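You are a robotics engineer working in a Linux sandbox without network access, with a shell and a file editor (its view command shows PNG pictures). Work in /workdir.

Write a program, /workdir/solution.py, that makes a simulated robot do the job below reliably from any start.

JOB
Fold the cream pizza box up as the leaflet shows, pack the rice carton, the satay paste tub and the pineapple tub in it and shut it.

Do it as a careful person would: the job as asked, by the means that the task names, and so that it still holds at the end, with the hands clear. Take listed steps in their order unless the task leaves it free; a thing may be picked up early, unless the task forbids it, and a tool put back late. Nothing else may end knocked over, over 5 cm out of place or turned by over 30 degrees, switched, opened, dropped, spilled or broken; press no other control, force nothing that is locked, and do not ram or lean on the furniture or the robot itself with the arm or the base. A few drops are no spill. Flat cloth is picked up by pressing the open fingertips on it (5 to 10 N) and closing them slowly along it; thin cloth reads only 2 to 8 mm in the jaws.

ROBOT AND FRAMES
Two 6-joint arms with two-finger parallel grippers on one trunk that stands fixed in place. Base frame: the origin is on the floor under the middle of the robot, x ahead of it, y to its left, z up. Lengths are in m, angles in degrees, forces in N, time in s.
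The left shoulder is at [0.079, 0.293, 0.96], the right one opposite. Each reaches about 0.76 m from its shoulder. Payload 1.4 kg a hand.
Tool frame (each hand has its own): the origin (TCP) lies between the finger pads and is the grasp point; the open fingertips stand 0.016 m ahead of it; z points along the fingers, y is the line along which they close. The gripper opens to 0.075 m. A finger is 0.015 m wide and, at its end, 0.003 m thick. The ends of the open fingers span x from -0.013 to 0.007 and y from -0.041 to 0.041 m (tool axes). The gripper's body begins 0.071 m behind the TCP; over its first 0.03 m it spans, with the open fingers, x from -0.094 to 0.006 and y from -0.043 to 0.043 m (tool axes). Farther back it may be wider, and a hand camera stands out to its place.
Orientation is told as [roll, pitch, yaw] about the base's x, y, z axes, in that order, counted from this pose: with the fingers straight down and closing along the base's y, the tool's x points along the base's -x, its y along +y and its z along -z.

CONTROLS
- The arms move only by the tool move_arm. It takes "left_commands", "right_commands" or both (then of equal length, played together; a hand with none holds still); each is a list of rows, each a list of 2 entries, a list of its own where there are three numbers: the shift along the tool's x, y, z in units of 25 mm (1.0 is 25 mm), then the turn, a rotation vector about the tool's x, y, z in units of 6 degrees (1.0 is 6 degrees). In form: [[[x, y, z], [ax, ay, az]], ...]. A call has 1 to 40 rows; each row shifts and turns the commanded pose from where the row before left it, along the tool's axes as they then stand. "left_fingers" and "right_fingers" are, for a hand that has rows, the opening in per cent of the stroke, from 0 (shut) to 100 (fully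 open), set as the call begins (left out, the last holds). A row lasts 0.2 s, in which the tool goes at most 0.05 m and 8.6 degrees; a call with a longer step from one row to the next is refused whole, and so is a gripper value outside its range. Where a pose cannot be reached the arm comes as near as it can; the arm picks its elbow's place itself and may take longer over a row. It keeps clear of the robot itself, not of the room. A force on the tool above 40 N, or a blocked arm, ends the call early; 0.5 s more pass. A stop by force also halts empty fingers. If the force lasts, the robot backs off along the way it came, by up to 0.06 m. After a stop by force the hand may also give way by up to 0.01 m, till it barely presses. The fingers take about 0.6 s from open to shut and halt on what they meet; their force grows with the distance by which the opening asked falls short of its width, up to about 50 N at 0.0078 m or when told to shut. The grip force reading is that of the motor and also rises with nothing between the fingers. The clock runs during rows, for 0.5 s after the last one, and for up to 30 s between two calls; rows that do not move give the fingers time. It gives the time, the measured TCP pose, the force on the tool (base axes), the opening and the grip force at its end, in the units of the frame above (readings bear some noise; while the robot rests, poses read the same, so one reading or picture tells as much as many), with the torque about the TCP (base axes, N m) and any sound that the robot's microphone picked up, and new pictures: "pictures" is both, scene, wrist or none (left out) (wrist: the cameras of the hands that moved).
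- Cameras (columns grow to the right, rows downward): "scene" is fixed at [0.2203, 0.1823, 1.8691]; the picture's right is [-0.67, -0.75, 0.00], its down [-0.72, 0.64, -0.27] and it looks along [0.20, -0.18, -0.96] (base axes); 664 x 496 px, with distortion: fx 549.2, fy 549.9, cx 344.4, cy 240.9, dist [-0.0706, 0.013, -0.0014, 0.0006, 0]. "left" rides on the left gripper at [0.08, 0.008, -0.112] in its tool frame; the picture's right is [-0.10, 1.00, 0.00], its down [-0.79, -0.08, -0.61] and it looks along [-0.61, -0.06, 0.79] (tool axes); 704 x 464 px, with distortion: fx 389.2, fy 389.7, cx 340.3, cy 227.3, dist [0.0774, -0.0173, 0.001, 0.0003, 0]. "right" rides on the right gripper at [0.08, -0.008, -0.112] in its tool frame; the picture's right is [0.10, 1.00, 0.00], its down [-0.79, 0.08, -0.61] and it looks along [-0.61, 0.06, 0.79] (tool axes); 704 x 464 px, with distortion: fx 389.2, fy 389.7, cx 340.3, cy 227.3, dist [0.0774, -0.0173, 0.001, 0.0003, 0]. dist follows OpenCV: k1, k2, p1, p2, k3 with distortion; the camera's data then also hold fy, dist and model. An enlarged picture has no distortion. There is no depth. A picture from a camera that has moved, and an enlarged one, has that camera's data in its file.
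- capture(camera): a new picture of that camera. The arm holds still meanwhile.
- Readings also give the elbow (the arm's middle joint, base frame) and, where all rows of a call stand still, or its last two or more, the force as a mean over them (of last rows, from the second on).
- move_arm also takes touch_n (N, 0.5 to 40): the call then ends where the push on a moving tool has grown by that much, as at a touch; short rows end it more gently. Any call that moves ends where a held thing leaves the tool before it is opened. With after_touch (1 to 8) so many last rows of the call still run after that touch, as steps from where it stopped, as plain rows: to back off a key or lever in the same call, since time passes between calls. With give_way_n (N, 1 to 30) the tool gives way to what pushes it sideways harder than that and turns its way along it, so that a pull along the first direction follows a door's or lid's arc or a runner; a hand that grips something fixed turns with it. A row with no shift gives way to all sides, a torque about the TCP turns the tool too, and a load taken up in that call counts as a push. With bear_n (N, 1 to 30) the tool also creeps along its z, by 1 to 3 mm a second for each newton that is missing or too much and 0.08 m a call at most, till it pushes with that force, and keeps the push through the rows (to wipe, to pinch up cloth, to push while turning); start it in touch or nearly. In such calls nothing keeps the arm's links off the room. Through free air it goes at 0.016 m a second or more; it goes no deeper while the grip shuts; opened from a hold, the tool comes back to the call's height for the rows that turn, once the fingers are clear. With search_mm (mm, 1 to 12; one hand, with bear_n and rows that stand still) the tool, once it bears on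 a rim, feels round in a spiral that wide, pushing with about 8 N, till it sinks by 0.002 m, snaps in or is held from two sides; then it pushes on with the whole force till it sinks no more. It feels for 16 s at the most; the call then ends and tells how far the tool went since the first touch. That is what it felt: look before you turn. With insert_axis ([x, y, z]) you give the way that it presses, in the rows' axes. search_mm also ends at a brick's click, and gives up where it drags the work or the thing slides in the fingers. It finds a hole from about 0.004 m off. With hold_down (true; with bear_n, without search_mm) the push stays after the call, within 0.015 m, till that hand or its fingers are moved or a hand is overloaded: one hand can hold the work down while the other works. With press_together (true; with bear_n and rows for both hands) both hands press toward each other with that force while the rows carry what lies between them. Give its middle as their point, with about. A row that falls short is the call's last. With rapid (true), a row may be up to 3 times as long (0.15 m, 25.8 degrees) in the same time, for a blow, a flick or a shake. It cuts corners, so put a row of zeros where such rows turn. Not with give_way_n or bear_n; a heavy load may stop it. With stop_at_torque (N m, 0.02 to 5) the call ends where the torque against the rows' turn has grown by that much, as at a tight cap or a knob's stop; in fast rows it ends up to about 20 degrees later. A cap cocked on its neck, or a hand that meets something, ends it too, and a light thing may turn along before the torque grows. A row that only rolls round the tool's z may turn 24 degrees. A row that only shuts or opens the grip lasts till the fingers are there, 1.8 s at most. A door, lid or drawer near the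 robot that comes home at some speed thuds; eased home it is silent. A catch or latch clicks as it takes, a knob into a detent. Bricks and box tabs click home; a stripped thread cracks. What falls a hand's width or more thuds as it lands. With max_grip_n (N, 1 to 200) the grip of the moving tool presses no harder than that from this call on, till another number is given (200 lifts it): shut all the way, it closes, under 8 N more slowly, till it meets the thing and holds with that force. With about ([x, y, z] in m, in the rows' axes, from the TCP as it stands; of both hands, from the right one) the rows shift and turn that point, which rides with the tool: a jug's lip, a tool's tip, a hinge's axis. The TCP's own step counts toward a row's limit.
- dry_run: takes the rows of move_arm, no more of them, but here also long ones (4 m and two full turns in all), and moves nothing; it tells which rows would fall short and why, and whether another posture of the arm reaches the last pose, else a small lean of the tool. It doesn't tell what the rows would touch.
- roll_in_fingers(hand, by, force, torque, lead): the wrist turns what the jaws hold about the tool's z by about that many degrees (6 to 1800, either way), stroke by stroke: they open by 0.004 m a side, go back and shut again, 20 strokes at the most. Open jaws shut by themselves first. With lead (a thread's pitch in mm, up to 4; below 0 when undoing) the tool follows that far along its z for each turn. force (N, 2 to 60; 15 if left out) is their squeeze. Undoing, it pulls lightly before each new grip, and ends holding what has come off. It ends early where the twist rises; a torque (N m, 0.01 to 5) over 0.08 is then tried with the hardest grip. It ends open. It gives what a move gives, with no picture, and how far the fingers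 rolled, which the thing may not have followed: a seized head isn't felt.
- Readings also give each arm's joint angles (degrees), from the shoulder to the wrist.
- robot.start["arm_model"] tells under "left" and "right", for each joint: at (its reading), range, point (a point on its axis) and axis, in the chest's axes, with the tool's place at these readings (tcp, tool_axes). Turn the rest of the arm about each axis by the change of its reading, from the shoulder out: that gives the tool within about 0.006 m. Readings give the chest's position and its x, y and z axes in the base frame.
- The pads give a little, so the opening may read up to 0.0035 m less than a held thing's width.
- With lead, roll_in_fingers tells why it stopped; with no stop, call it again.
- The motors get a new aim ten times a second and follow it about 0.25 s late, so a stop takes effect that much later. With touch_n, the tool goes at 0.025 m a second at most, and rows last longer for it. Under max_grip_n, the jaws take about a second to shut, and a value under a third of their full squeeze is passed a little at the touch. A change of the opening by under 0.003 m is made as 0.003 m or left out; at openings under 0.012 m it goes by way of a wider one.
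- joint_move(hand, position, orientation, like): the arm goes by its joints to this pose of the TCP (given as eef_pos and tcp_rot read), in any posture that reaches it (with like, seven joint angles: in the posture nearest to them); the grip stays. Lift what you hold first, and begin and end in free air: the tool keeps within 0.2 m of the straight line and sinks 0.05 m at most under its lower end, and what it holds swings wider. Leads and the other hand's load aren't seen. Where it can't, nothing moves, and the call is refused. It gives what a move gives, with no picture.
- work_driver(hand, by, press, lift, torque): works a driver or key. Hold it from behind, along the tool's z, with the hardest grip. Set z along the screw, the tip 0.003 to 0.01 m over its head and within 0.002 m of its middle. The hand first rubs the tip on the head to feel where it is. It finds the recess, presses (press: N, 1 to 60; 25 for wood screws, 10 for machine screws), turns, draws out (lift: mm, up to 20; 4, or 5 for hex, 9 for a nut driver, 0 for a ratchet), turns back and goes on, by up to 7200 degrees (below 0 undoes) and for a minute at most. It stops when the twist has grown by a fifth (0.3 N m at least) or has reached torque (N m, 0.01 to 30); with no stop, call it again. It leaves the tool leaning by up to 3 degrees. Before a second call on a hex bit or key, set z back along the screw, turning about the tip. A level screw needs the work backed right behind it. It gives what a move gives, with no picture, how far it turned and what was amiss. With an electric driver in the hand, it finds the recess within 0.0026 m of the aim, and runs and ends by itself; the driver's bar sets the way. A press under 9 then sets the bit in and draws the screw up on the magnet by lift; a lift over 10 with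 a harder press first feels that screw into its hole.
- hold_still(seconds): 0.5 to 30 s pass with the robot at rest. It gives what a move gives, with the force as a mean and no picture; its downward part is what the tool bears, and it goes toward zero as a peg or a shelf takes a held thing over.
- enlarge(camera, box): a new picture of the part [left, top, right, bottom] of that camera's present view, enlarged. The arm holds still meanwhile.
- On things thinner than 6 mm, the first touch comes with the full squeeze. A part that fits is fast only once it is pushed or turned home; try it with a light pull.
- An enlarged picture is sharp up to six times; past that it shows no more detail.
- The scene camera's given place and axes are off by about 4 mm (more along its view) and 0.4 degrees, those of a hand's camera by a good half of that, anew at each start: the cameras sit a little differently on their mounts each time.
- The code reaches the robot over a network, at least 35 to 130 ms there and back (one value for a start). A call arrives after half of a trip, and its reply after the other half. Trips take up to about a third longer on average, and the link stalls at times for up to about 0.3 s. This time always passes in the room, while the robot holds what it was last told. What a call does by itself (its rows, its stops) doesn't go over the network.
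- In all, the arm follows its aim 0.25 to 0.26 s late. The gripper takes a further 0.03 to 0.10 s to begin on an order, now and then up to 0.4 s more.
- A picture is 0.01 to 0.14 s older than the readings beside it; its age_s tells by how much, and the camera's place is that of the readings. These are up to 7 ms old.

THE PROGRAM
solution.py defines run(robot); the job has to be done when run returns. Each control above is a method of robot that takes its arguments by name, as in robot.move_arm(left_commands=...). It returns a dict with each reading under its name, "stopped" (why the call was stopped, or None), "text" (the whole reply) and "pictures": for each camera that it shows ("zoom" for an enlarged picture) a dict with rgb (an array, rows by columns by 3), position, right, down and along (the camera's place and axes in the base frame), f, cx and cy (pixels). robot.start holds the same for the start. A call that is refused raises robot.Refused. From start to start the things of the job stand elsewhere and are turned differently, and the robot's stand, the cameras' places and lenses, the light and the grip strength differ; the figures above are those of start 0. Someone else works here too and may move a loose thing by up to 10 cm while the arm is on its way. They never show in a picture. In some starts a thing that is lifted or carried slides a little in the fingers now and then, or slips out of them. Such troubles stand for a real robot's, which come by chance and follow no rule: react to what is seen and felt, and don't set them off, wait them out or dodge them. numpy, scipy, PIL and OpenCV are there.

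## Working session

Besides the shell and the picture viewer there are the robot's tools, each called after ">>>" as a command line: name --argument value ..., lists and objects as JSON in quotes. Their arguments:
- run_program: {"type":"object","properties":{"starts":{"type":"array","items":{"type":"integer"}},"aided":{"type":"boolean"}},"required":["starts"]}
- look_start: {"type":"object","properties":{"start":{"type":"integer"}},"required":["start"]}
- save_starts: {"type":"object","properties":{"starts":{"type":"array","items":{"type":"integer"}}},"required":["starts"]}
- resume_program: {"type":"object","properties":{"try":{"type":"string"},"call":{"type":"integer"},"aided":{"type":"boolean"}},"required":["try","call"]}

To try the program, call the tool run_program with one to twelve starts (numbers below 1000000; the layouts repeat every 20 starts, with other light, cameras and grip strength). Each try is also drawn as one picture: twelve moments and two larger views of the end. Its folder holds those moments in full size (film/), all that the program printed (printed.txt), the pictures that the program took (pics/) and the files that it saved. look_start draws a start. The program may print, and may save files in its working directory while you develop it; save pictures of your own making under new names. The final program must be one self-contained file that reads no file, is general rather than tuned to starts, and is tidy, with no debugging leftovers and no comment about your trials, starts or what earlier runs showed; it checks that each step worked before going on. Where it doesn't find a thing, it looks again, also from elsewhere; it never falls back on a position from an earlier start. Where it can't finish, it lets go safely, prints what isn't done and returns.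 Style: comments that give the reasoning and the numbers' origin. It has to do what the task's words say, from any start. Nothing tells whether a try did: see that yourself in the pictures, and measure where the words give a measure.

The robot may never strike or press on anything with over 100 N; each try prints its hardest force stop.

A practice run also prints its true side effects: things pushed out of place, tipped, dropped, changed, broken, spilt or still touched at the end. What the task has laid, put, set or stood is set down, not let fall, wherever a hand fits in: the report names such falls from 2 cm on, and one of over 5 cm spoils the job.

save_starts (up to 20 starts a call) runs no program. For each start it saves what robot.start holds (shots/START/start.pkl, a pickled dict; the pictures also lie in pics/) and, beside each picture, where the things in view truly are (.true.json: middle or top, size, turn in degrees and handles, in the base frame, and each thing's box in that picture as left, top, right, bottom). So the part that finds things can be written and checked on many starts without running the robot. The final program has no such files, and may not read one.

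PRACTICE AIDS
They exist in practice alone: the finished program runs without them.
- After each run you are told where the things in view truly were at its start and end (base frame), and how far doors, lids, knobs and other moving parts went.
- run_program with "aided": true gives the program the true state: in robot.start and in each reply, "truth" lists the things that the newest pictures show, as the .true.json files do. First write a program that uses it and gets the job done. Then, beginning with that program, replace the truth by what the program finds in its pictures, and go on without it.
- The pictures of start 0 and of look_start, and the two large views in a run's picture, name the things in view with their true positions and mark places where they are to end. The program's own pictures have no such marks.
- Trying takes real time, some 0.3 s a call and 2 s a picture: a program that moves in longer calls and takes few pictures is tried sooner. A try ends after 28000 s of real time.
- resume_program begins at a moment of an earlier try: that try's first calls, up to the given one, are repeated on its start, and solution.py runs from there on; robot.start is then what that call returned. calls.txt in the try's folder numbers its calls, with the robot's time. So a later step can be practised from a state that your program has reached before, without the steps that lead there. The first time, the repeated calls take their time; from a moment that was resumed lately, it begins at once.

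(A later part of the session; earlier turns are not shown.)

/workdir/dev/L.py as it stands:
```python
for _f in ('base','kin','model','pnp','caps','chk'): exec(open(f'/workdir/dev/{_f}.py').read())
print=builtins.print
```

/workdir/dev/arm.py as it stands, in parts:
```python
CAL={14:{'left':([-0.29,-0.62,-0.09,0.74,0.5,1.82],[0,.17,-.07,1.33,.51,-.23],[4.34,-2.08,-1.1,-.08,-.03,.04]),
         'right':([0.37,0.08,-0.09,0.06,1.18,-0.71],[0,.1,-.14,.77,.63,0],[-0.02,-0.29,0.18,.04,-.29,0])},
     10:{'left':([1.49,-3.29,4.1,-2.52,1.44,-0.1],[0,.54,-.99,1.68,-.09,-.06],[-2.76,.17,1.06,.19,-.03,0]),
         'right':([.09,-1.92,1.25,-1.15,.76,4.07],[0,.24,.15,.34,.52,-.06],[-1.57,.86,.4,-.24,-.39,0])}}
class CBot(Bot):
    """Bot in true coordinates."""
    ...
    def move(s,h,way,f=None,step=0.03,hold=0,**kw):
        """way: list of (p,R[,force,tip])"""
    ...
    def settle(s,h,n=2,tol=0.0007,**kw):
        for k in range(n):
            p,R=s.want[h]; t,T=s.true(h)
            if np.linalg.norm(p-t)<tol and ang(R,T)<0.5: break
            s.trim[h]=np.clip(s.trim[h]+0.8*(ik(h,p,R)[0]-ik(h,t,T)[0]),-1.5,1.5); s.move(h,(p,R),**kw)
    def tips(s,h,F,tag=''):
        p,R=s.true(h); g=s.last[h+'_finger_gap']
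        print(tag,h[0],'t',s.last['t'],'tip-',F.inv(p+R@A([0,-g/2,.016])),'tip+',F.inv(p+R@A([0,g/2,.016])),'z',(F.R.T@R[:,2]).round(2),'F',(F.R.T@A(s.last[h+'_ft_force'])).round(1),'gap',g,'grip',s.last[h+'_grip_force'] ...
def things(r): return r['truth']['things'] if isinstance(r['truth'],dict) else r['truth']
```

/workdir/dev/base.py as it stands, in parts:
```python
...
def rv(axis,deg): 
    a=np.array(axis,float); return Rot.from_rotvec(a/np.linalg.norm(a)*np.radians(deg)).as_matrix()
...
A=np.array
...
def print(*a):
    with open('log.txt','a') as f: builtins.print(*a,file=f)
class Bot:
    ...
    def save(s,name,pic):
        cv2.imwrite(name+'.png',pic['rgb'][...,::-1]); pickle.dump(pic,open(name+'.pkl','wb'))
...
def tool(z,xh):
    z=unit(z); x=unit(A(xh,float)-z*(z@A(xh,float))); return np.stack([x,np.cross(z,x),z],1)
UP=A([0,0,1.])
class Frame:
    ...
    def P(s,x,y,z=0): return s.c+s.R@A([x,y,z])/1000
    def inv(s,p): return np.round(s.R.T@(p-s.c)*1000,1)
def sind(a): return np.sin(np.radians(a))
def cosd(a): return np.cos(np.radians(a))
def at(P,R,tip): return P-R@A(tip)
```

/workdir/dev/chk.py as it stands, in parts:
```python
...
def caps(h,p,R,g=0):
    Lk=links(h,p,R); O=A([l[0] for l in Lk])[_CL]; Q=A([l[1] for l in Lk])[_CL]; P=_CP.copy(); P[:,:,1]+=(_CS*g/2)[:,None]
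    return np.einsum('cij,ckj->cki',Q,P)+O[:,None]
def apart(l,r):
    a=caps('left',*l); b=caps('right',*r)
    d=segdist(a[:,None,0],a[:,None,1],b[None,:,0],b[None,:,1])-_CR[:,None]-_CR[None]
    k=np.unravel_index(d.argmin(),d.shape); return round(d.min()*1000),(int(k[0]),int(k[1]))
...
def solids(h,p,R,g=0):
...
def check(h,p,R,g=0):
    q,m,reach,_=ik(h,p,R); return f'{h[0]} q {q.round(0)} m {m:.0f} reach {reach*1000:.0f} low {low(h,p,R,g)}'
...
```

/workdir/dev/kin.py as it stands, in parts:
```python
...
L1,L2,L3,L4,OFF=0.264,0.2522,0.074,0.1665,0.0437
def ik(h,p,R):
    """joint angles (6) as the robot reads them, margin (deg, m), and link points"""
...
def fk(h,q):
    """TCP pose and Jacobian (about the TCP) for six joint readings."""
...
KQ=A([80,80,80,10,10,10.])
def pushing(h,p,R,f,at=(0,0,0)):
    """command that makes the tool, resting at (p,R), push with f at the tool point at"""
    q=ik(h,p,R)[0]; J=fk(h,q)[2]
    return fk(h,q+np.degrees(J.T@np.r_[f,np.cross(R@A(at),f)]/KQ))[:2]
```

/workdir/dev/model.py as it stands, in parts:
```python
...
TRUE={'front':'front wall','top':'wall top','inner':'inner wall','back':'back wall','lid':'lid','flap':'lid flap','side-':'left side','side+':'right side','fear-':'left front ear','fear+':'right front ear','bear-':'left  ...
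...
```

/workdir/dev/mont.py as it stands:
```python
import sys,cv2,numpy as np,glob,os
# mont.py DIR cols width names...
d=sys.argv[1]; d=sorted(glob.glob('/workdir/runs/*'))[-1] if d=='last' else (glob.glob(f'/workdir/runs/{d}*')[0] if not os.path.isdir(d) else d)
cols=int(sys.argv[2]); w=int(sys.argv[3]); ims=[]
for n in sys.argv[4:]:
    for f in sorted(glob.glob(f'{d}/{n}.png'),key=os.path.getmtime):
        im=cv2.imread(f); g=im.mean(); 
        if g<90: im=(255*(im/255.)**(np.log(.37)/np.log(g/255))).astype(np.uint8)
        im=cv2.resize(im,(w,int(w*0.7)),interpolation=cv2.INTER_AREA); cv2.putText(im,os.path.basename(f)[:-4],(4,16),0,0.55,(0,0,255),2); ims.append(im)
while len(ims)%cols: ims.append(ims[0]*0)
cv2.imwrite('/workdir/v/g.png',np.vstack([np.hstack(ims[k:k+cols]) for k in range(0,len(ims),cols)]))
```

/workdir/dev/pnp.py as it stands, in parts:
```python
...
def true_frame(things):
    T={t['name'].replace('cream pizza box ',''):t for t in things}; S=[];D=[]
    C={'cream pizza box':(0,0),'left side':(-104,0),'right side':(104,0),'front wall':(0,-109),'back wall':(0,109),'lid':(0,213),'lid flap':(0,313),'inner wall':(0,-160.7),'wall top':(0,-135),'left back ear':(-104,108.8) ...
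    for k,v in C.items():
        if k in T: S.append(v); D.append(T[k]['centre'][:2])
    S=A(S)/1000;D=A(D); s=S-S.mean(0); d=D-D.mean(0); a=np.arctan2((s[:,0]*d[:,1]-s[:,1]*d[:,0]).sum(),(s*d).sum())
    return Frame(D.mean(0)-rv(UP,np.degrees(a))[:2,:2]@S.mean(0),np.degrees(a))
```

View /workdir/v/g.png

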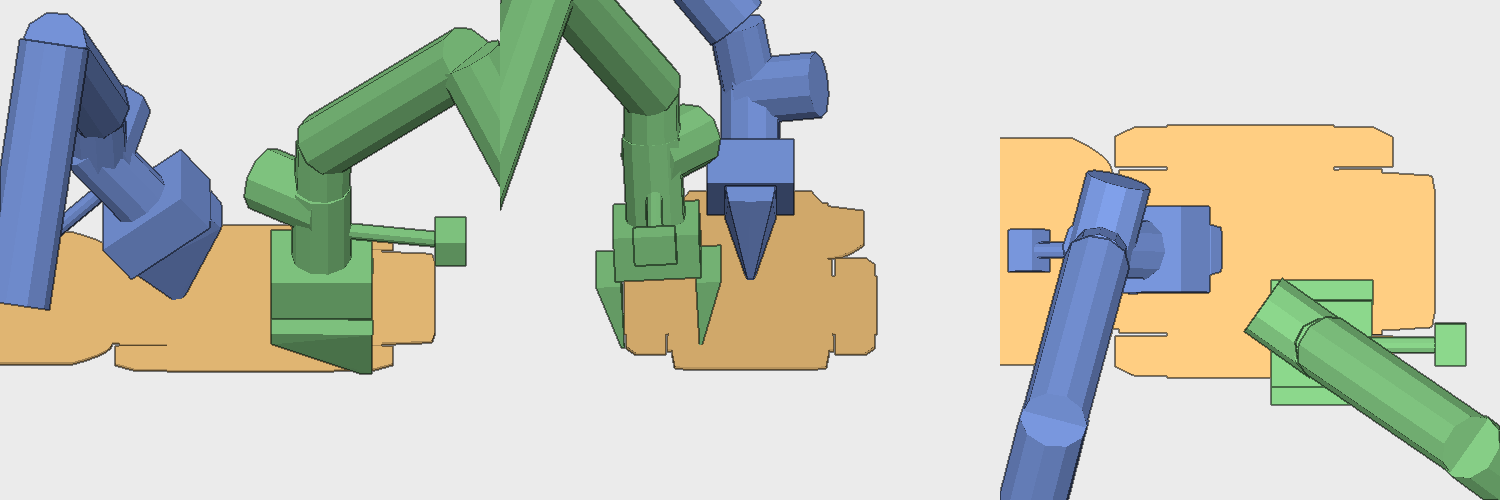

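```bash
cd /workdir; cat > dev/e9.py <<'EOF'
def run(robot):
    b=CBot(robot,CAL[14]); F=true_frame(things(robot.start)); h='right'
    def Rt(t): return tool(F.ex*sind(t)-UP*cosd(t),-F.ey)
    tip=[0,.0375,.015]; Y=-76
    def W(t,x,z,fx=0,fz=0): R=Rt(t); return at(F.P(-x,Y,z),R,tip),R,-F.ex*(-fx)*-1+UP*fz,tip
    def pic(n): b.save('r'+n,b.last['pictures'][h]); print(n,'SIDE',b.T['left side']['now'],'left side' in b.new,F.inv(A(b.T['box']['centre'])),b.T['box']['tilt'])
    RL=tool(-F.ey*.8-UP,F.ey); t0=[0,0,.016]
    def H(z,N): return at(F.P(0,72,z),RL,t0),RL,-UP*N,t0
    b.move('left',H(60,0),0); b.move('left',H(12,0)); b.settle('left'); b.move('left',[H(3,0),H(3,5)],step=.004); b.move('left',H(3,13),step=.01); b.tips('left',F)
    b.move(h,W(3,132,80),100)
    for n,(t,f,rows,top) in enumerate([(3,3,1,18),(3,4.5,1,18),(0,4,3,24),(0,5,3,30),(0,4,4,45)]):
        print('--',t,f,rows,top)
        b.move(h,W(t,132,12)); b.settle(h,3)
        b.move(h,[W(t,132,1),W(t,132,1,0,-2)],step=.003); b.tips(h,F,'down')
        b.move(h,W(t,126.3,.5,-f,-1.5),step=.004,pictures='wrist'); b.tips(h,F,'push'); pic(f'{n}')
        b.move(h,[W(t,81.5+45*cosd(a),1+45*sind(a),-f*cosd(a)-1.*sind(a),-f*sind(a)+1.*cosd(a)) for a in np.arange(1,rows+1)*top/rows],step=.05,pictures='wrist'); b.tips(h,F,'lift'); pic(f'{n}a')
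        b.move(h,W(t,140,40),pictures='wrist'); pic(f'{n}b')
EOF
sed -i 's/-F.ex\*(-fx)\*-1+UP/-F.ex*fx+UP/' dev/e9.py; grep -n "def W" dev/e9.py; dev/mk e9
```

```text
5:    def W(t,x,z,fx=0,fz=0): R=Rt(t); return at(F.P(-x,Y,z),R,tip),R,-F.ex*fx+UP*fz,tip
```

>>> run_program --starts '[14]' --aided true

```text
start 14: the program ran to its end; ended at 61 s after 45 calls; force stops 0; side effects: kit box is still touched; picture: runs/026_start14/film.png
truly, at the start (base frame, m): cream pizza box middle [0.385, 0.036, 0.742], turned -4.0 degrees; rice carton middle [0.541, -0.269, 0.764], turned -99.0 degrees; cream pizza box inside top [0.385, 0.038, 0.743], turned -4.0 degrees; satay paste tub middle [0.37, -0.243, 0.765], turned -99.0 degrees; pineapple tub middle [0.454, -0.256, 0.765], turned -99.0 degrees; cream pizza box left side middle [0.281, 0.043, 0.742], turned to -0.0 degrees (shut 90.0, open 0.0); cream pizza box left back ear middle [0.288, 0.151, 0.742], turned to -0.0 degrees (shut 90.0, open 0.0); rice kit board middle [0.454, -0.256, 0.744], turned -99.0 degrees; cream pizza box back wall middle [0.392, 0.145, 0.742], turned to -0.0 degrees (shut 90.0, open 0.0); cream pizza box inner wall middle [0.374, -0.124, 0.742], turned to 0.0 degrees (shut 90.0, open 0.0); cream pizza box wall top middle [0.376, -0.099, 0.742], turned to 0.0 degrees (shut 90.0, open 0.0); cream pizza box left front ear middle [0.274, -0.069, 0.742], turned to -0.0 degrees (shut 90.0, open 0.0); cream pizza box front wall middle [0.377, -0.073, 0.742], turned to -0.0 degrees (shut 90.0, open 0.0); cream pizza box right side middle [0.489, 0.029, 0.742], turned to -0.0 degrees (shut 90.0, open 0.0); cream pizza box left lid wing middle [0.305, 0.258, 0.741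], turned to 0.0 degrees (shut 90.0, open 0.0); cream pizza box right back ear middle [0.496, 0.137, 0.742], turned to -0.0 degrees (shut 90.0, open 0.0)
truly, at the end (base frame, m): cream pizza box middle [0.392, 0.034, 0.741], turned 0.0 degrees; rice carton middle [0.541, -0.269, 0.764], turned -99.0 degrees; cream pizza box inside top [0.392, 0.036, 0.743], turned 0.0 degrees; satay paste tub middle [0.37, -0.243, 0.765], turned -99.0 degrees; pineapple tub middle [0.454, -0.256, 0.765], turned -99.0 degrees; cream pizza box back wall middle [0.393, 0.144, 0.741], turned to 0.2 degrees (shut 90.0, open 0.0); cream pizza box left front ear middle [0.288, -0.077, 0.742], turned to 0.0 degrees (shut 90.0, open 0.0); cream pizza box left side middle [0.288, 0.035, 0.742], turned to 1.3 degrees (shut 90.0, open 0.0); cream pizza box right back ear middle [0.497, 0.142, 0.742], turned to 1.0 degrees (shut 90.0, open 0.0); cream pizza box left back ear middle [0.289, 0.144, 0.742], turned to 0.8 degrees (shut 90.0, open 0.0); cream pizza box front wall middle [0.392, -0.075, 0.742], turned to 0.1 degrees (shut 90.0, open 0.0); cream pizza box right side middle [0.497, 0.034, 0.742], turned to 0.1 degrees (shut 90.0, open 0.0); cream pizza box lid middle [0.394, 0.248, 0.742], turned to -0.1 degrees (shut 90.0, open 0.0); cream pizza box wall top middle [0.391, -0.101, 0.742], turned to -0.0 degrees (shut 90.0, open 0.0); cream pizza box inner wall middle [0.391, -0.126, 0.742], turned to -0.0 degrees (shut 90.0, open 0.0); cream pizza box right lid wing middle [0.488, 0.25, 0.742], turned to -0.0 degrees (shut 90.0, open 0.0)
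truly, parts that move: cream pizza box left side turns from 90 (shut) to 0 (open) degrees: -0 at the start, -0 to 2.7 on the way, 1.3 at the end; cream pizza box left back ear turns from 90 (shut) to 0 (open) degrees: -0 at the start, -0 to 0.8 on the way, 0.8 at the end; cream pizza box back wall turns from 90 (shut) to 0 (open) degrees: -0 at the start, -0 to 0.7 on the way, 0.2 at the end; cream pizza box inner wall turns from 90 (shut) to 0 (open) degrees: 0 at the start, 0 to 0 on the way, -0 at the end; cream pizza box wall top turns from 90 (shut) to 0 (open) degrees: 0 at the start, 0 to 0 on the way, -0 at the end; cream pizza box left front ear turns from 90 (shut) to 0 (open) degrees: -0 at the start, -0 to -0 on the way, 0 at the end; cream pizza box front wall turns from 90 (shut) to 0 (open) degrees: -0 at the start, -0 to 0.1 on the way, 0.1 at the end; cream pizza box right side turns from 90 (shut) to 0 (open) degrees: -0 at the start, -0 to 0.1 on the way, 0.1 at the end
```

```bash
cd /workdir; dev/lg; python3 dev/mont.py last 3 500 'r*'
```

```text
 l t 9.1 tip- [-1.3 74.   4.7] tip+ [-1.3 74.   4.7] z [-0.   -0.62 -0.78] F [-1.2 -0.3 15.4] gap 0.0 grip 41.7
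-- 3 3 1 18
down r t 17.9 tip- [-57.5 -75.8   4.9] tip+ [-132.3  -75.9    0.8] z [ 0.05 -0.   -1.  ] F [1.  0.7 4.3] gap 0.0749 grip 0.1
push r t 20.0 tip- [-49.8 -76.7   6.1] tip+ [-124.7  -76.9    1. ] z [ 0.07 -0.01 -1.  ] F [-2.6 -1.1  1.4] gap 0.075 grip 0.1
0 SIDE 0.0 True [0.1 0.2 1. ] 0
lift r t 20.9 tip- [-46.6 -77.1  12.4] tip+ [-121.3  -77.1    6.6] z [ 0.08 -0.01 -1.  ] F [-0.4  0.2 -1.3] gap 0.075 grip 0.0
0a SIDE 1.5 True [0.1 0.2 1. ] 0
0b SIDE 1.5 True [0.1 0.2 1. ] 0
-- 3 4.5 1 18
down r t 26.3 tip- [-55.7 -76.    4.4] tip+ [-130.6  -75.8    0.5] z [ 0.05 -0.01 -1.  ] F [-0.  -1.2  4.1] gap 0.075 grip 0.0
push r t 28.7 tip- [-47.4 -76.3   5.3] tip+ [-122.3  -76.7    0.6] z [ 0.06 -0.01 -1.  ] F [-3.8 -0.8  3.1] gap 0.075 grip 0.2
1 SIDE 1.4 True [1.1 0.2 1. ] 0
lift r t 29.6 tip- [-44.3 -78.2   8.8] tip+ [-119.2  -78.6    4.2] z [ 0.06 -0.01 -1.  ] F [-2.9 -1.5 -2.8] gap 0.075 grip 0.2
1a SIDE 2.7 True [ 3.2 -0.6  2. ] 1
1b SIDE 1.0 True [ 3.2 -0.6  1. ] 0
-- 0 4 3 24
down r t 36.1 tip- [-55.5 -75.1   3.2] tip+ [-130.5  -75.1    3.1] z [ 0.    0.01 -1.  ] F [-1.2 -0.8  2.7] gap 0.075 grip 0.0
push r t 38.4 tip- [-44.3 -73.4   3.6] tip+ [-119.3  -73.1    1.5] z [ 0.03  0.01 -1.  ] F [-3.7  0.3  1.6] gap 0.075 grip 0.0
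2 SIDE 0.6 True [ 3.2 -0.6  1. ] 0
lift r t 39.6 tip- [-26.2 -70.   21.6] tip+ [-101.   -69.4   16.9] z [ 0.06  0.03 -1.  ] F [-0.5  0.2 -0.4] gap 0.075 grip 0.0
2a SIDE 1.3 True [ 5.2 -0.5  1. ] 0
2b SIDE 1.3 True [ 5.2 -0.5  1. ] 0
-- 0 5 3 30
down r t 45.9 tip- [-56.5 -75.    3.2] tip+ [-131.5  -75.4    3.3] z [-0.    0.01 -1.  ] F [-0.4 -0.5  5.1] gap 0.075 grip 0.1
push r t 48.5 tip- [-40.7 -72.6   3.8] tip+ [-115.6  -72.6    0.8] z [ 0.04  0.01 -1.  ] F [-3.   1.   3.2] gap 0.075 grip 0.1
3 SIDE 0.7 True [ 5.2 -0.5  1. ] 0
lift r t 49.8 tip- [-22.6 -69.   21.4] tip+ [-97.5 -68.9  16.1] z [ 0.07  0.03 -1.  ] F [ 1.2  2.4 -1. ] gap 0.075 grip 0.2
3a SIDE 1.2 True [ 7.2 -0.4  1. ] 0
3b SIDE 1.2 True [ 7.2 -0.4  1. ] 0
-- 0 4 4 45
down r t 56.2 tip- [-57.6 -74.3   3.4] tip+ [-132.5  -74.9    3.3] z [ 0.  0. -1.] F [0.3 1.5 3.7] gap 0.0749 grip 0.1
push r t 58.5 tip- [-40.1 -71.5   3.9] tip+ [-115.1  -71.6    0.6] z [ 0.04  0.01 -1.  ] F [-2.1  0.7  1.8] gap 0.075 grip 0.0
4 SIDE 1.1 True [ 7.2 -0.4  1. ] 0
lift r t 59.9 tip- [-22.  -69.4  27.3] tip+ [-96.9 -69.4  22.9] z [ 0.06  0.02 -1.  ] F [1.1 1.  0.2] gap 0.075 grip 0.0
4a SIDE 1.3 True [ 7.3 -1.4  1. ] 0
4b SIDE 1.3 True [ 7.3 -1.4  1. ] 0
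```

View /workdir/v/g.png

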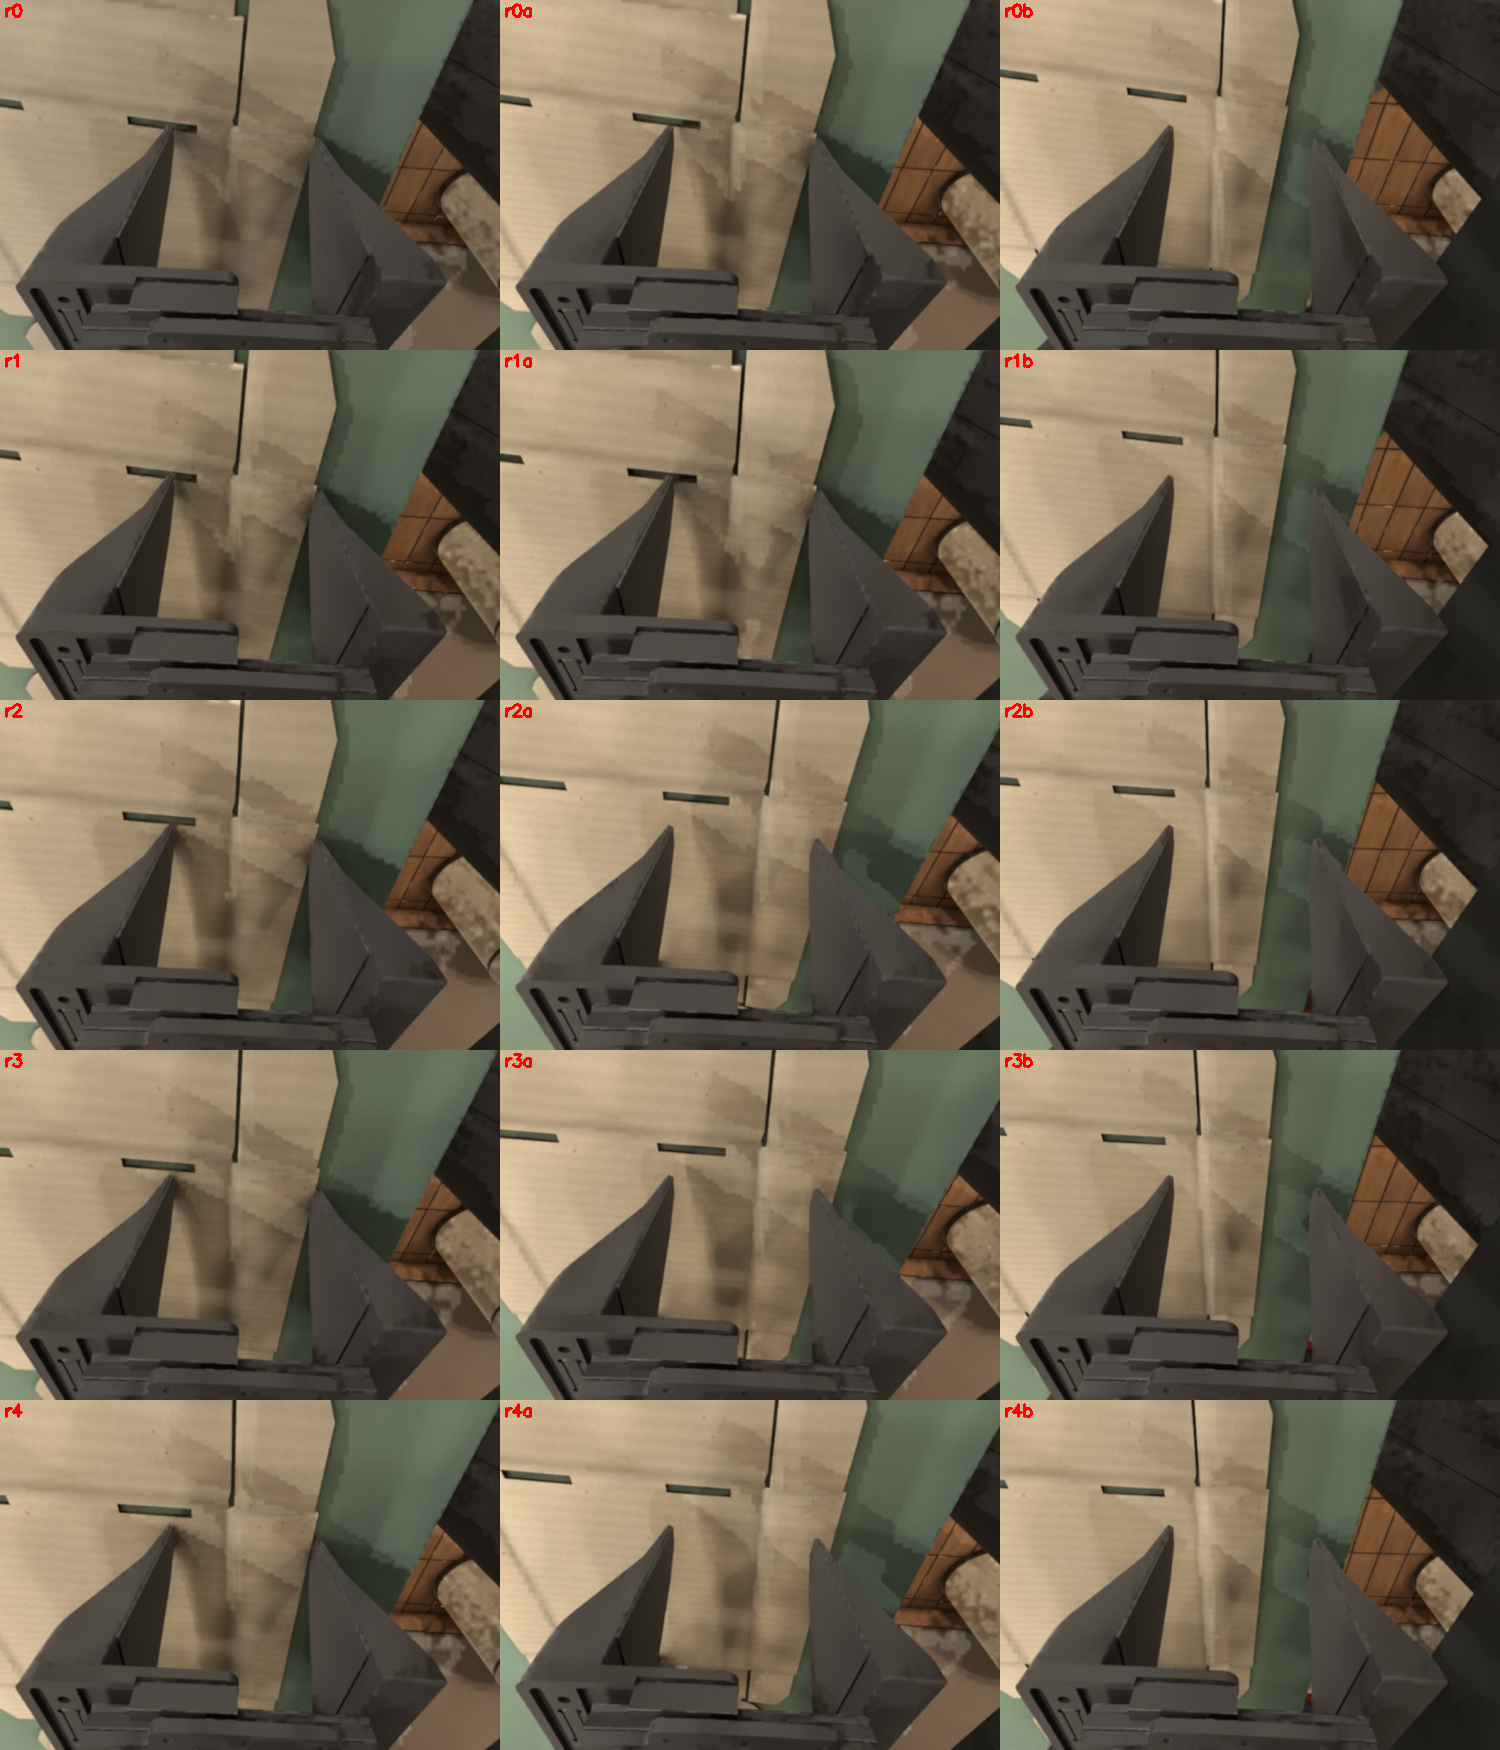

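```bash
cd /workdir; cat > /tmp/t.py <<'EOF'
exec(open('/workdir/dev/L.py').read())
F=Frame((.385,.036),-4); t0=[0,0,.016]; tip=[0,.0375,.015]
def hand(lean,toward,spin):
    # lean from the vertical, with the wrist toward azimuth 'toward' (box frame); camera azimuth 'spin'
    d=F.R@A([cosd(toward),sind(toward),0]); c=F.R@A([cosd(spin),sind(spin),0])
    return rv(np.cross(UP,d),lean)@tool(-UP,c)
res=[]
for Y in (-60,-30,0):
 for xh in (-90,90):
  R=tool(F.ex*sind(3)-UP*cosd(3),F.ey*np.sign(xh)); tp=[0,.0375*(1 if xh<0 else -1),.015]
  r=(at(F.P(-126,Y,1),R,tp),R); m=ik('right',*r)[1]; print(Y,xh,check('right',*r,.075))
  if m<2: continue
  rc=pushing('right',*r,F.ex*6,tp)
  for hx in (0,40):
   for hy in (0,30):
    best=None
    for lean in (0,10,20,30,40,50):
     for tw in range(0,181,30):
      for sp in range(-180,180,30):
       RL=hand(lean,tw,sp); l=(at(F.P(hx,hy,3),RL,t0),RL); q,m,reach,_=ik('left',*l)
       if m<5 or reach<.01 or min(s[2:,2].min() if k<2 else s[:,2].min() for k,s in enumerate(solids('left',*l)[2:6]))<.76 or solids('left',*l)[0][4:,2].min()<.75: continue
       c=pushing('left',*l,[0,0,-15],t0); d=min(apart((*c,0),(*rc,.075))[0],apart((*l,0),(*r,.075))[0])
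       if d>15: 
         off=np.linalg.norm(c[0]-l[0])*1000
         if best is None or off<best[0]: best=(round(off),lean,tw,sp,d)
    print('   ',hx,hy,best)
EOF
time python3 /tmp/t.py
```

```text
-60 -90 r q [ 55.  42. 100.  36.  93. -31.] m 52 reach 139 low 71
    0 0 (57, 30, 30, -90, 25)
    0 30 (45, 20, 0, -90, 17)
    40 0 (50, 20, 60, 120, 17)
    40 30 (44, 10, 30, 120, 18)
-60 90 r q [ 47.  31. 121.  26.  92. 141.] m -23 reach 211 low 71
-30 -90 r q [ 57.  47.  91.  41.  93. -29.] m 47 reach 113 low 71
    0 0 (60, 40, 60, 150, 17)
    0 30 (55, 30, 30, -90, 24)
    40 0 (52, 10, 0, -120, 16)
    40 30 (46, 20, 60, 120, 16)
-30 90 r q [ 50.  35. 115.  29.  92. 144.] m -26 reach 187 low 71
0 -90 r q [ 59.  52.  81.  45.  93. -27.] m 43 reach 86 low 71
    0 0 None
    0 30 (58, 40, 60, 150, 18)
    40 0 None
    40 30 (51, 30, 60, 120, 18)
0 90 r q [ 53.  38. 107.  33.  93. 147.] m -29 reach 162 low 71
real	0m11.573s
user	0m11.564s
sys	0m0.087s
```

```bash
cd /workdir; cat >> dev/arm.py <<'EOF'
def hand(F,lean,toward,spin):
    d=F.R@A([cosd(toward),sind(toward),0]); c=F.R@A([cosd(spin),sind(spin),0])
    return rv(np.cross(UP,d),lean)@tool(-UP,c)
T0=[0,0,.016]
def hold(b,h,P,R,N,side=(0,0,0)):
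    H=lambda z,n:(at(P+UP*z,R,T0),R,-UP*n+A(side)*n/N,T0)
    b.move(h,H(.06,0),0); b.move(h,H(.009,0)); b.settle(h); b.move(h,[H(0,0),H(0,5)],step=.004); b.move(h,H(0,N),step=.01)
def rep(b,F,n,*names):
    for h,p in b.last.get('pictures',{}).items(): b.save(h[0]+n,p)
    bx=b.T['box']; print('  ##',n,' '.join(f"{k}={b.T[TRUE[k]]['now']}{'' if TRUE[k] in b.new else '?'}" for k in names),'box',F.inv(A(bx['centre'])),bx['yaw'],bx['tilt'])
EOF
cat > dev/e12.py <<'EOF'
def run(robot):
    b=CBot(robot,CAL[14]); F=true_frame(things(robot.start)); h='right'
    def Rt(t): return tool(F.ex*sind(t)-UP*cosd(t),-F.ey)
    tip=[0,.0375,.015]; Y=-40
    def W(t,x,z,fx=0,fz=0): R=Rt(t); return at(F.P(-x,Y,z),R,tip),R,-F.ex*fx+UP*fz,tip
    hold(b,'left',F.P(40,22,3),hand(F,24,60,120),20); b.tips('left',F)
    b.move(h,W(3,132,80),100)
    for n,(t,f,zs) in enumerate([(3,4,(5,10,15,20,28)),(3,6.5,(5,10,15,20,28))]):
        print('--',t,f)
        b.move(h,W(t,132,12)); b.settle(h,3)
        b.move(h,[W(t,132,1),W(t,132,1,0,-2)],step=.003); b.tips(h,F,'down')
        b.move(h,W(t,126.3,.5,-f,-2),step=.004,pictures='wrist'); b.tips(h,F,'push'); rep(b,F,f'{n}','side-')
        for z in zs:
            a=np.degrees(np.arcsin(z/45))
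            b.move(h,W(t,81.5+45*cosd(a),1+45*sind(a),-f*cosd(a),-f*sind(a)+1),step=.05,pictures='wrist'); b.tips(h,F,'lift'); rep(b,F,f'{n}_{z}','side-')
        b.move(h,W(t,140,40),pictures='wrist'); rep(b,F,f'{n}z','side-')
    b.tips('left',F)
EOF
dev/mk e12
```

```text
(no output)
```

>>> run_program --starts '[14]' --aided true

```text
start 14: the program crashed; ended at 12 s after 7 calls; force stops 0; side effects: kit box is still touched; picture: runs/027_start14/film.png
truly, at the start (base frame, m): cream pizza box middle [0.385, 0.036, 0.742], turned -4.0 degrees; rice carton middle [0.541, -0.269, 0.764], turned -99.0 degrees; cream pizza box inside top [0.385, 0.038, 0.743], turned -4.0 degrees; satay paste tub middle [0.37, -0.243, 0.765], turned -99.0 degrees; pineapple tub middle [0.454, -0.256, 0.765], turned -99.0 degrees; cream pizza box left side middle [0.281, 0.043, 0.742], turned to -0.0 degrees (shut 90.0, open 0.0); cream pizza box left back ear middle [0.288, 0.151, 0.742], turned to -0.0 degrees (shut 90.0, open 0.0); rice kit board middle [0.454, -0.256, 0.744], turned -99.0 degrees; cream pizza box back wall middle [0.392, 0.145, 0.742], turned to -0.0 degrees (shut 90.0, open 0.0); cream pizza box inner wall middle [0.374, -0.124, 0.742], turned to 0.0 degrees (shut 90.0, open 0.0); cream pizza box wall top middle [0.376, -0.099, 0.742], turned to 0.0 degrees (shut 90.0, open 0.0); cream pizza box left front ear middle [0.274, -0.069, 0.742], turned to -0.0 degrees (shut 90.0, open 0.0); cream pizza box front wall middle [0.377, -0.073, 0.742], turned to -0.0 degrees (shut 90.0, open 0.0); cream pizza box right side middle [0.489, 0.029, 0.742], turned to -0.0 degrees (shut 90.0, open 0.0); cream pizza box left lid wing middle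 [0.305, 0.258, 0.741], turned to 0.0 degrees (shut 90.0, open 0.0); cream pizza box right back ear middle [0.496, 0.137, 0.742], turned to -0.0 degrees (shut 90.0, open 0.0)
truly, at the end (base frame, m): cream pizza box middle [0.385, 0.036, 0.741], turned -4.0 degrees; rice carton middle [0.541, -0.269, 0.764], turned -99.0 degrees; cream pizza box inside top [0.385, 0.038, 0.743], turned -4.0 degrees; satay paste tub middle [0.37, -0.243, 0.765], turned -99.0 degrees; pineapple tub middle [0.454, -0.256, 0.765], turned -99.0 degrees; cream pizza box right side middle [0.489, 0.029, 0.741], turned to 0.1 degrees (shut 90.0, open 0.0); cream pizza box back wall middle [0.392, 0.145, 0.741], turned to 0.1 degrees (shut 90.0, open 0.0); cream pizza box right back ear middle [0.496, 0.137, 0.741], turned to 0.1 degrees (shut 90.0, open 0.0); cream pizza box left front ear middle [0.274, -0.069, 0.742], turned to -0.0 degrees (shut 90.0, open 0.0); cream pizza box front wall middle [0.377, -0.073, 0.742], turned to 0.0 degrees (shut 90.0, open 0.0); cream pizza box left side middle [0.281, 0.043, 0.742], turned to 0.0 degrees (shut 90.0, open 0.0); cream pizza box wall top middle [0.376, -0.099, 0.742], turned to 0.0 degrees (shut 90.0, open 0.0); cream pizza box right front ear middle [0.481, -0.083, 0.742], turned to 0.0 degrees (shut 90.0, open 0.0); cream pizza box inner wall middle [0.374, -0.124, 0.742], turned to -0.0 degrees (shut 90.0, open 0.0); cream pizza box left back ear middle [0.288, 0.151, 0.741], turned to 0.0 degrees (shut 90.0, open 0.0); cream pizza box lid middle [0.399, 0.249, 0.742], turned to -0.1 degrees (shut 90.0, open 0.0)
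truly, parts that move: cream pizza box left side turns from 90 (shut) to 0 (open) degrees: -0 at the start, -0 to -0 on the way, 0 at the end; cream pizza box left back ear turns from 90 (shut) to 0 (open) degrees: -0 at the start, -0 to -0 on the way, 0 at the end; cream pizza box back wall turns from 90 (shut) to 0 (open) degrees: -0 at the start, -0 to 0.1 on the way, 0.1 at the end; cream pizza box inner wall turns from 90 (shut) to 0 (open) degrees: 0 at the start, 0 to 0 on the way, -0 at the end; cream pizza box wall top turns from 90 (shut) to 0 (open) degrees: 0 at the start, 0 to 0 on the way, 0 at the end; cream pizza box left front ear turns from 90 (shut) to 0 (open) degrees: -0 at the start, -0 to -0 on the way, -0 at the end; cream pizza box front wall turns from 90 (shut) to 0 (open) degrees: -0 at the start, -0 to -0 on the way, 0 at the end; cream pizza box right side turns from 90 (shut) to 0 (open) degrees: -0 at the start, -0 to 0.1 on the way, 0.1 at the end
Traceback (most recent call last):
  File "solution.py", line 292, in run
    b.move(h,W(3,132,80),100)
    ~~~~~~^^^^^^^^^^^^^^^^^^^
  File "solution.py", line 265, in move
    if 'other arm' in r['text'] or r['stopped'] and 'touch_n' not in kw: raise SystemError('short')
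                                                                         ^^^^^^^^^^^^^^^^^^^^^^^^^^
SystemError: short
```

```bash
cd /workdir; dev/lg; python3 dev/mont.py last 4 400 'r*'
```

```text
 l t 9.2 tip- [40.3 24.4  1.3] tip+ [40.3 24.4  1.3] z [-0.21 -0.35 -0.91] F [-0.1  0.6 21. ] gap 0.0 grip 41.9
   >> right hand out of reach, approached as far as the arm can: row 11 (row 11: the arm would meet the other arm; short by 0.004 m and 1.0 degrees)
    ~~~~~~^^^^^^^^^^^^^^^^^^^
  File "solution.py", line 265, in move
    if 'other arm' in r['text'] or r['stopped'] and 'touch_n' not in kw: raise SystemError('short')
                                                                         ^^^^^^^^^^^^^^^^^^^^^^^^^^
SystemError: shortTraceback (most recent call last):
  File "/workdir/dev/mont.py", line 11, in <module>
    cv2.imwrite('/workdir/v/g.png',np.vstack([np.hstack(ims[k:k+cols]) for k in range(0,len(ims),cols)]))
                                   ~~~~~~~~~^^^^^^^^^^^^^^^^^^^^^^^^^^^^^^^^^^^^^^^^^^^^^^^^^^^^^^^^^^^^
    return _nx.concatenate(arrs, 0, dtype=dtype, casting=casting)
           ~~~~~~~~~~~~~~~^^^^^^^^^^^^^^^^^^^^^^^^^^^^^^^^^^^^^^^
ValueError: need at least one array to concatenate
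```

```bash
cd /workdir; cat > dev/vk.py <<'EOF'
# vectorised kinematics, clearance
def dot(a,b): return (a*b).sum(-1)
def col(a): return A(a)[...,None]
def mv(R,v): return np.einsum('...ij,...j->...i',R,A(v,float))
SG={'left':1,'right':-1}; OTHER={'left':'right','right':'left'}
QLO,QHI=A([-148,-88,2,-88,2,-118]),A([173,118,175,88,178,118])
def vik(h,p,R):
    sg=SG[h]; B=A([0.06,0.3*sg,0.96]); x,z=R[...,0],R[...,2]; W=p-OFF*x-L4*z
    az=np.arctan2(W[...,1]-B[1],W[...,0]-B[0]); r=np.stack([np.cos(az),np.sin(az),0*az],-1); n=np.cross(UP,r)
    side=np.arcsin(np.clip(dot(z,n),-1,1)); pit=np.arctan2(dot(z,r),-z[...,2])
    u=col(np.sin(pit))*r-col(np.cos(pit))*UP; a5=col(np.cos(pit))*r+col(np.sin(pit))*UP
    d=W-L3*u-B-0.02*r; dr,dz=dot(d,r),d[...,2]; D=np.hypot(dr,dz); reach=L1+L2-D; D=np.minimum(D,L1+L2-1e-6)
    al=np.arccos(np.clip((L1*L1+D*D-L2*L2)/(2*L1*D),-1,1)); q2=np.pi/2-np.arctan2(dz,dr)-al
    fa=np.arctan2(dr-L1*np.sin(q2),dz-L1*np.cos(q2))%(2*np.pi); q3=fa-q2+np.radians(13.76)
    q6=np.arctan2(dot(np.cross(a5,x),z),-dot(a5,x))
    q=np.degrees(np.stack([-sg*az,q2,q3,np.pi-pit-q2-q3,np.pi/2+sg*side,sg*q6],-1))
    return q,np.minimum(np.minimum(q-QLO,QHI-q).min(-1),reach*400)
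def vfk(h,q):
    """link frames [(origin, axes)] x4 and the Jacobian"""
    sg=SG[h]; B=A([0.06,0.3*sg,0.96]); q=A(q,float); az=-sg*q[...,0]; r=np.stack([cosd(az),sind(az),0*az],-1); n=np.cross(UP,r)
    way=lambda a:col(sind(a))*r+col(cosd(a))*UP
    S=B+0.02*r; E=S+L1*way(q[...,1]); f=way(q[...,1]+q[...,2]-13.76); J4=E+L2*f
    u=way(q[...,1:4].sum(-1)); a5=np.cross(u,n); W=J4+L3*u
    side=sg*(q[...,4]-90); z=col(cosd(side))*u+col(sind(side))*n; t=sg*q[...,5]
    x=-col(cosd(t))*a5+col(sind(t))*np.cross(z,a5); p=W+OFF*x+L4*z
    fr=lambda x,z:np.stack([x,np.cross(z,x),z],-1)
    J=np.stack([np.concatenate([np.cross(a,p-o),a+0*p],-1) for a,o in ((-sg*UP,B),(n,S),(n,E),(n,J4),(sg*a5,W),(-sg*z,W))],-1)
    return [(J4,fr(np.cross(n,f),f)),(W,fr(-a5,u)),(W,fr(-a5,z)),(p,fr(x,z))],J
def loaded(h,q,f,tip):
    L,J=vfk(h,q); f=A(f,float)+0*L[3][0]
    return q+np.degrees(np.einsum('...ij,...i->...j',J,np.concatenate([f,np.cross(mv(L[3][1],tip),f)],-1))/KQ)
CAPS=[(0,0,[-35,-35,-250],[-15,7,-35],35),(0,0,[0,-9,9],[-5,11,7],39),(1,0,[-5,21,-54],[-15,-9,-24],28),(1,0,[-72,0,-1],[8,0,-2],33),(2,0,[0,0,0],[0,0,60],30),
 (3,0,[-91,-46,-83],[-91,46,-83],3),(3,0,[-44,-44,-96],[-44,44,-96],3),(3,0,[-4,-45,-77],[-4,45,-77],3),(3,0,[-91,-46,-83],[-4,-45,-77],3),(3,0,[-91,46,-83],[-4,45,-77],3),(3,0,[-21,0,-134],[79,0,-118],6),(3,0,[86,0,-110],[97,0,-124],12)]
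for s in (-1,1): CAPS+=[(3,s,[8,2*s,18],[-3,16*s,-48],2),(3,s,[-3,4*s,14],[-88,11*s,-48],2),(3,s,[13,29*s,-43],[-96,24*s,-53],2),(3,s,[0,3*s,14],[-96,24*s,-53],2),(3,s,[5,3*s,14],[10,27*s,-45],2)]
_CL=A([c[0] for c in CAPS]); _CS=A([c[1] for c in CAPS]); _CP=A([[c[2],c[3]] for c in CAPS])/1000.; _CR=A([c[4] for c in CAPS])/1000.
def vcaps(h,q,g):
    L,_=vfk(h,q); O=np.stack([l[0] for l in L],-2)[...,_CL,:]; Q=np.stack([l[1] for l in L],-3)[...,_CL,:,:]; P=_CP.copy(); P[:,:,1]+=(_CS*g/2)[:,None]
    return (np.einsum('...cij,ckj->...cki',Q,P)+O[...,None,:]).astype(np.float32)
def segdist(a0,a1,b0,b1):
    d1,d2,r=a1-a0,b1-b0,a0-b0
    a,e,f,c,b=dot(d1,d1)+1e-12,dot(d2,d2)+1e-12,dot(d2,r),dot(d1,r),dot(d1,d2)
    s=np.clip((b*f-c*e)/(a*e-b*b+1e-14),0,1); t=np.clip((b*s+f)/e,0,1); s=np.clip((b*t-c)/a,0,1)
    return np.linalg.norm(r+d1*s[...,None]-d2*t[...,None],axis=-1)
def vapart(a,b):
    return (segdist(a[...,:,None,0,:],a[...,:,None,1,:],b[...,None,:,0,:],b[...,None,:,1,:])-_CR[:,None]-_CR[None]).min((-1,-2))
def hands(F,leans,towards,spins):
    g=A([(l,t,s) for l in leans for t in (towards if l else towards[:1]) for s in spins],float)
    d=lambda a:np.stack([cosd(a),sind(a),0*a],-1)@F.R.T; c=d(g[:,2])
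    return g,Rot.from_rotvec(np.cross(UP,d(g[:,1]))*col(g[:,0]),degrees=True).as_matrix()@np.stack([c,np.cross(-UP,c),-UP+0*c],-1)
LOWPTS=A([(-94,y,-36) for y in (-24,24)]+[(7,y,-48) for y in (-26,26)]+[(x,y,-60) for x in (-94,6) for y in (-43,43)]+[(100,y,z) for y in (-21,21) for z in (-105,-135)])/1000
def pick_holder(h,P,N,ways,gap,F,want=.02,verbose=True):
    """orientation for a finger that presses at P with N while the other hand goes along ways"""
    g,R=hands(F,(0,10,20,30,40,50),range(0,360,20),range(0,360,20)); p=P-mv(R,[0,0,.016]); q,m=vik(h,p,R)
    ok=(m>6)&((p[:,None,2]+LOWPTS@R[:,2].T[None].T[...,0].T if 0 else p[:,2,None]+R[:,2]@LOWPTS.T).min(1)>.755)
    g,R,p,q=g[ok],R[ok],p[ok],q[ok]; qc=loaded(h,q,[0,0,-N],[0,0,.016]); off=np.linalg.norm(vfk(h,qc)[0][3][0]-p,axis=1)
    o=OTHER[h]; qs=[]
    for w in ways:
        qw,mw=vik(o,w[0],w[1]); qs.append(qw)
        if len(w)>2: qs.append(loaded(o,qw,w[2],w[3]))
    cw=vcaps(o,A(qs),gap); best=None
    for i in np.argsort(off):
        if np.minimum(qc[i]-QLO,QHI-qc[i]).min()<2: continue
        d=vapart(vcaps(h,A([q[i],qc[i]]),0)[:,None],cw[None]).min()
        if best is None or d>best[0]: best=d,i
        if d>want: break
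    d,i=best
    if verbose: print('holder',g[i],'clear',round(d*1000),'off',round(off[i]*1000))
    return R[i]
EOF
sed -i 's/ok=(m>6)&((p\[:,None,2\].*else p\[:,2,None\]+R\[:,2\]@LOWPTS.T).min(1)>.755)/ok=(m>6)\&((p[:,2,None]+R[:,2]@LOWPTS.T).min(1)>.755)/' dev/vk.py; grep -n "ok=" dev/vk.py
sed -i 's#dev/kin.py#dev/kin.py dev/vk.py#' dev/mk; sed -i "s/'kin',/'kin','vk',/" dev/L.py
cat > /tmp/t.py <<'EOF'
exec(open('/workdir/dev/L.py').read())
import time
F=Frame((.385,.036),-4); g,R=hands(F,(0,30,50),range(0,360,70),range(0,360,70))
for h in SG:
  p=F.P(0,0,20)+0*R[...,0]; q,m=vik(h,p,R); L,J=vfk(h,q); e=0
  for i in range(len(g)):
    if m[i]<0: continue
    e=max(e,abs(ik(h,p[i],R[i])[0]-q[i]).max(),abs(fk(h,q[i])[2]-J[i]).max(),abs(L[3][1][i]-R[i]).max(),abs(caps(h,p[i],R[i],.03)-vcaps(h,q[i],.03)).max())
  print(e)
R=tool(F.ex*sind(3)-UP*cosd(3),-F.ey); tp=[0,.0375,.015]
t=time.time(); pick_holder('left',F.P(40,22,3),20,[(at(F.P(-126,-40,z),R,tp),R,F.ex*6,tp) for z in (1,30,60)],.075,F); print(time.time()-t)
EOF
python3 /tmp/t.py
python3 - <<'EOF'
s=open('/workdir/dev/e12.py').read()
s=s.replace("hold(b,'left',F.P(40,22,3),hand(F,24,60,120),20)","P=F.P(40,22,3); hold(b,'left',P,pick_holder('left',P,20,[W(3,126,1,-6.5),W(3,115,30,-6),W(3,135,45)],.075,F),20)").replace("b.move(h,W(3,132,80),100)","b.move(h,[(W(3,132,60)[0]-F.ey*.07,Rt(3)),W(3,132,30)],100)")
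open('/workdir/dev/e12.py','w').write(s)
EOF
dev/mk e12
```

```text
54:    ok=(m>6)&((p[:,2,None]+R[:,2]@LOWPTS.T).min(1)>.755)
5.851413731328137e-08
5.9386753514800716e-08
holder [ 40.  80. 180.] clear 23 off 87
0.38568639755249023
```

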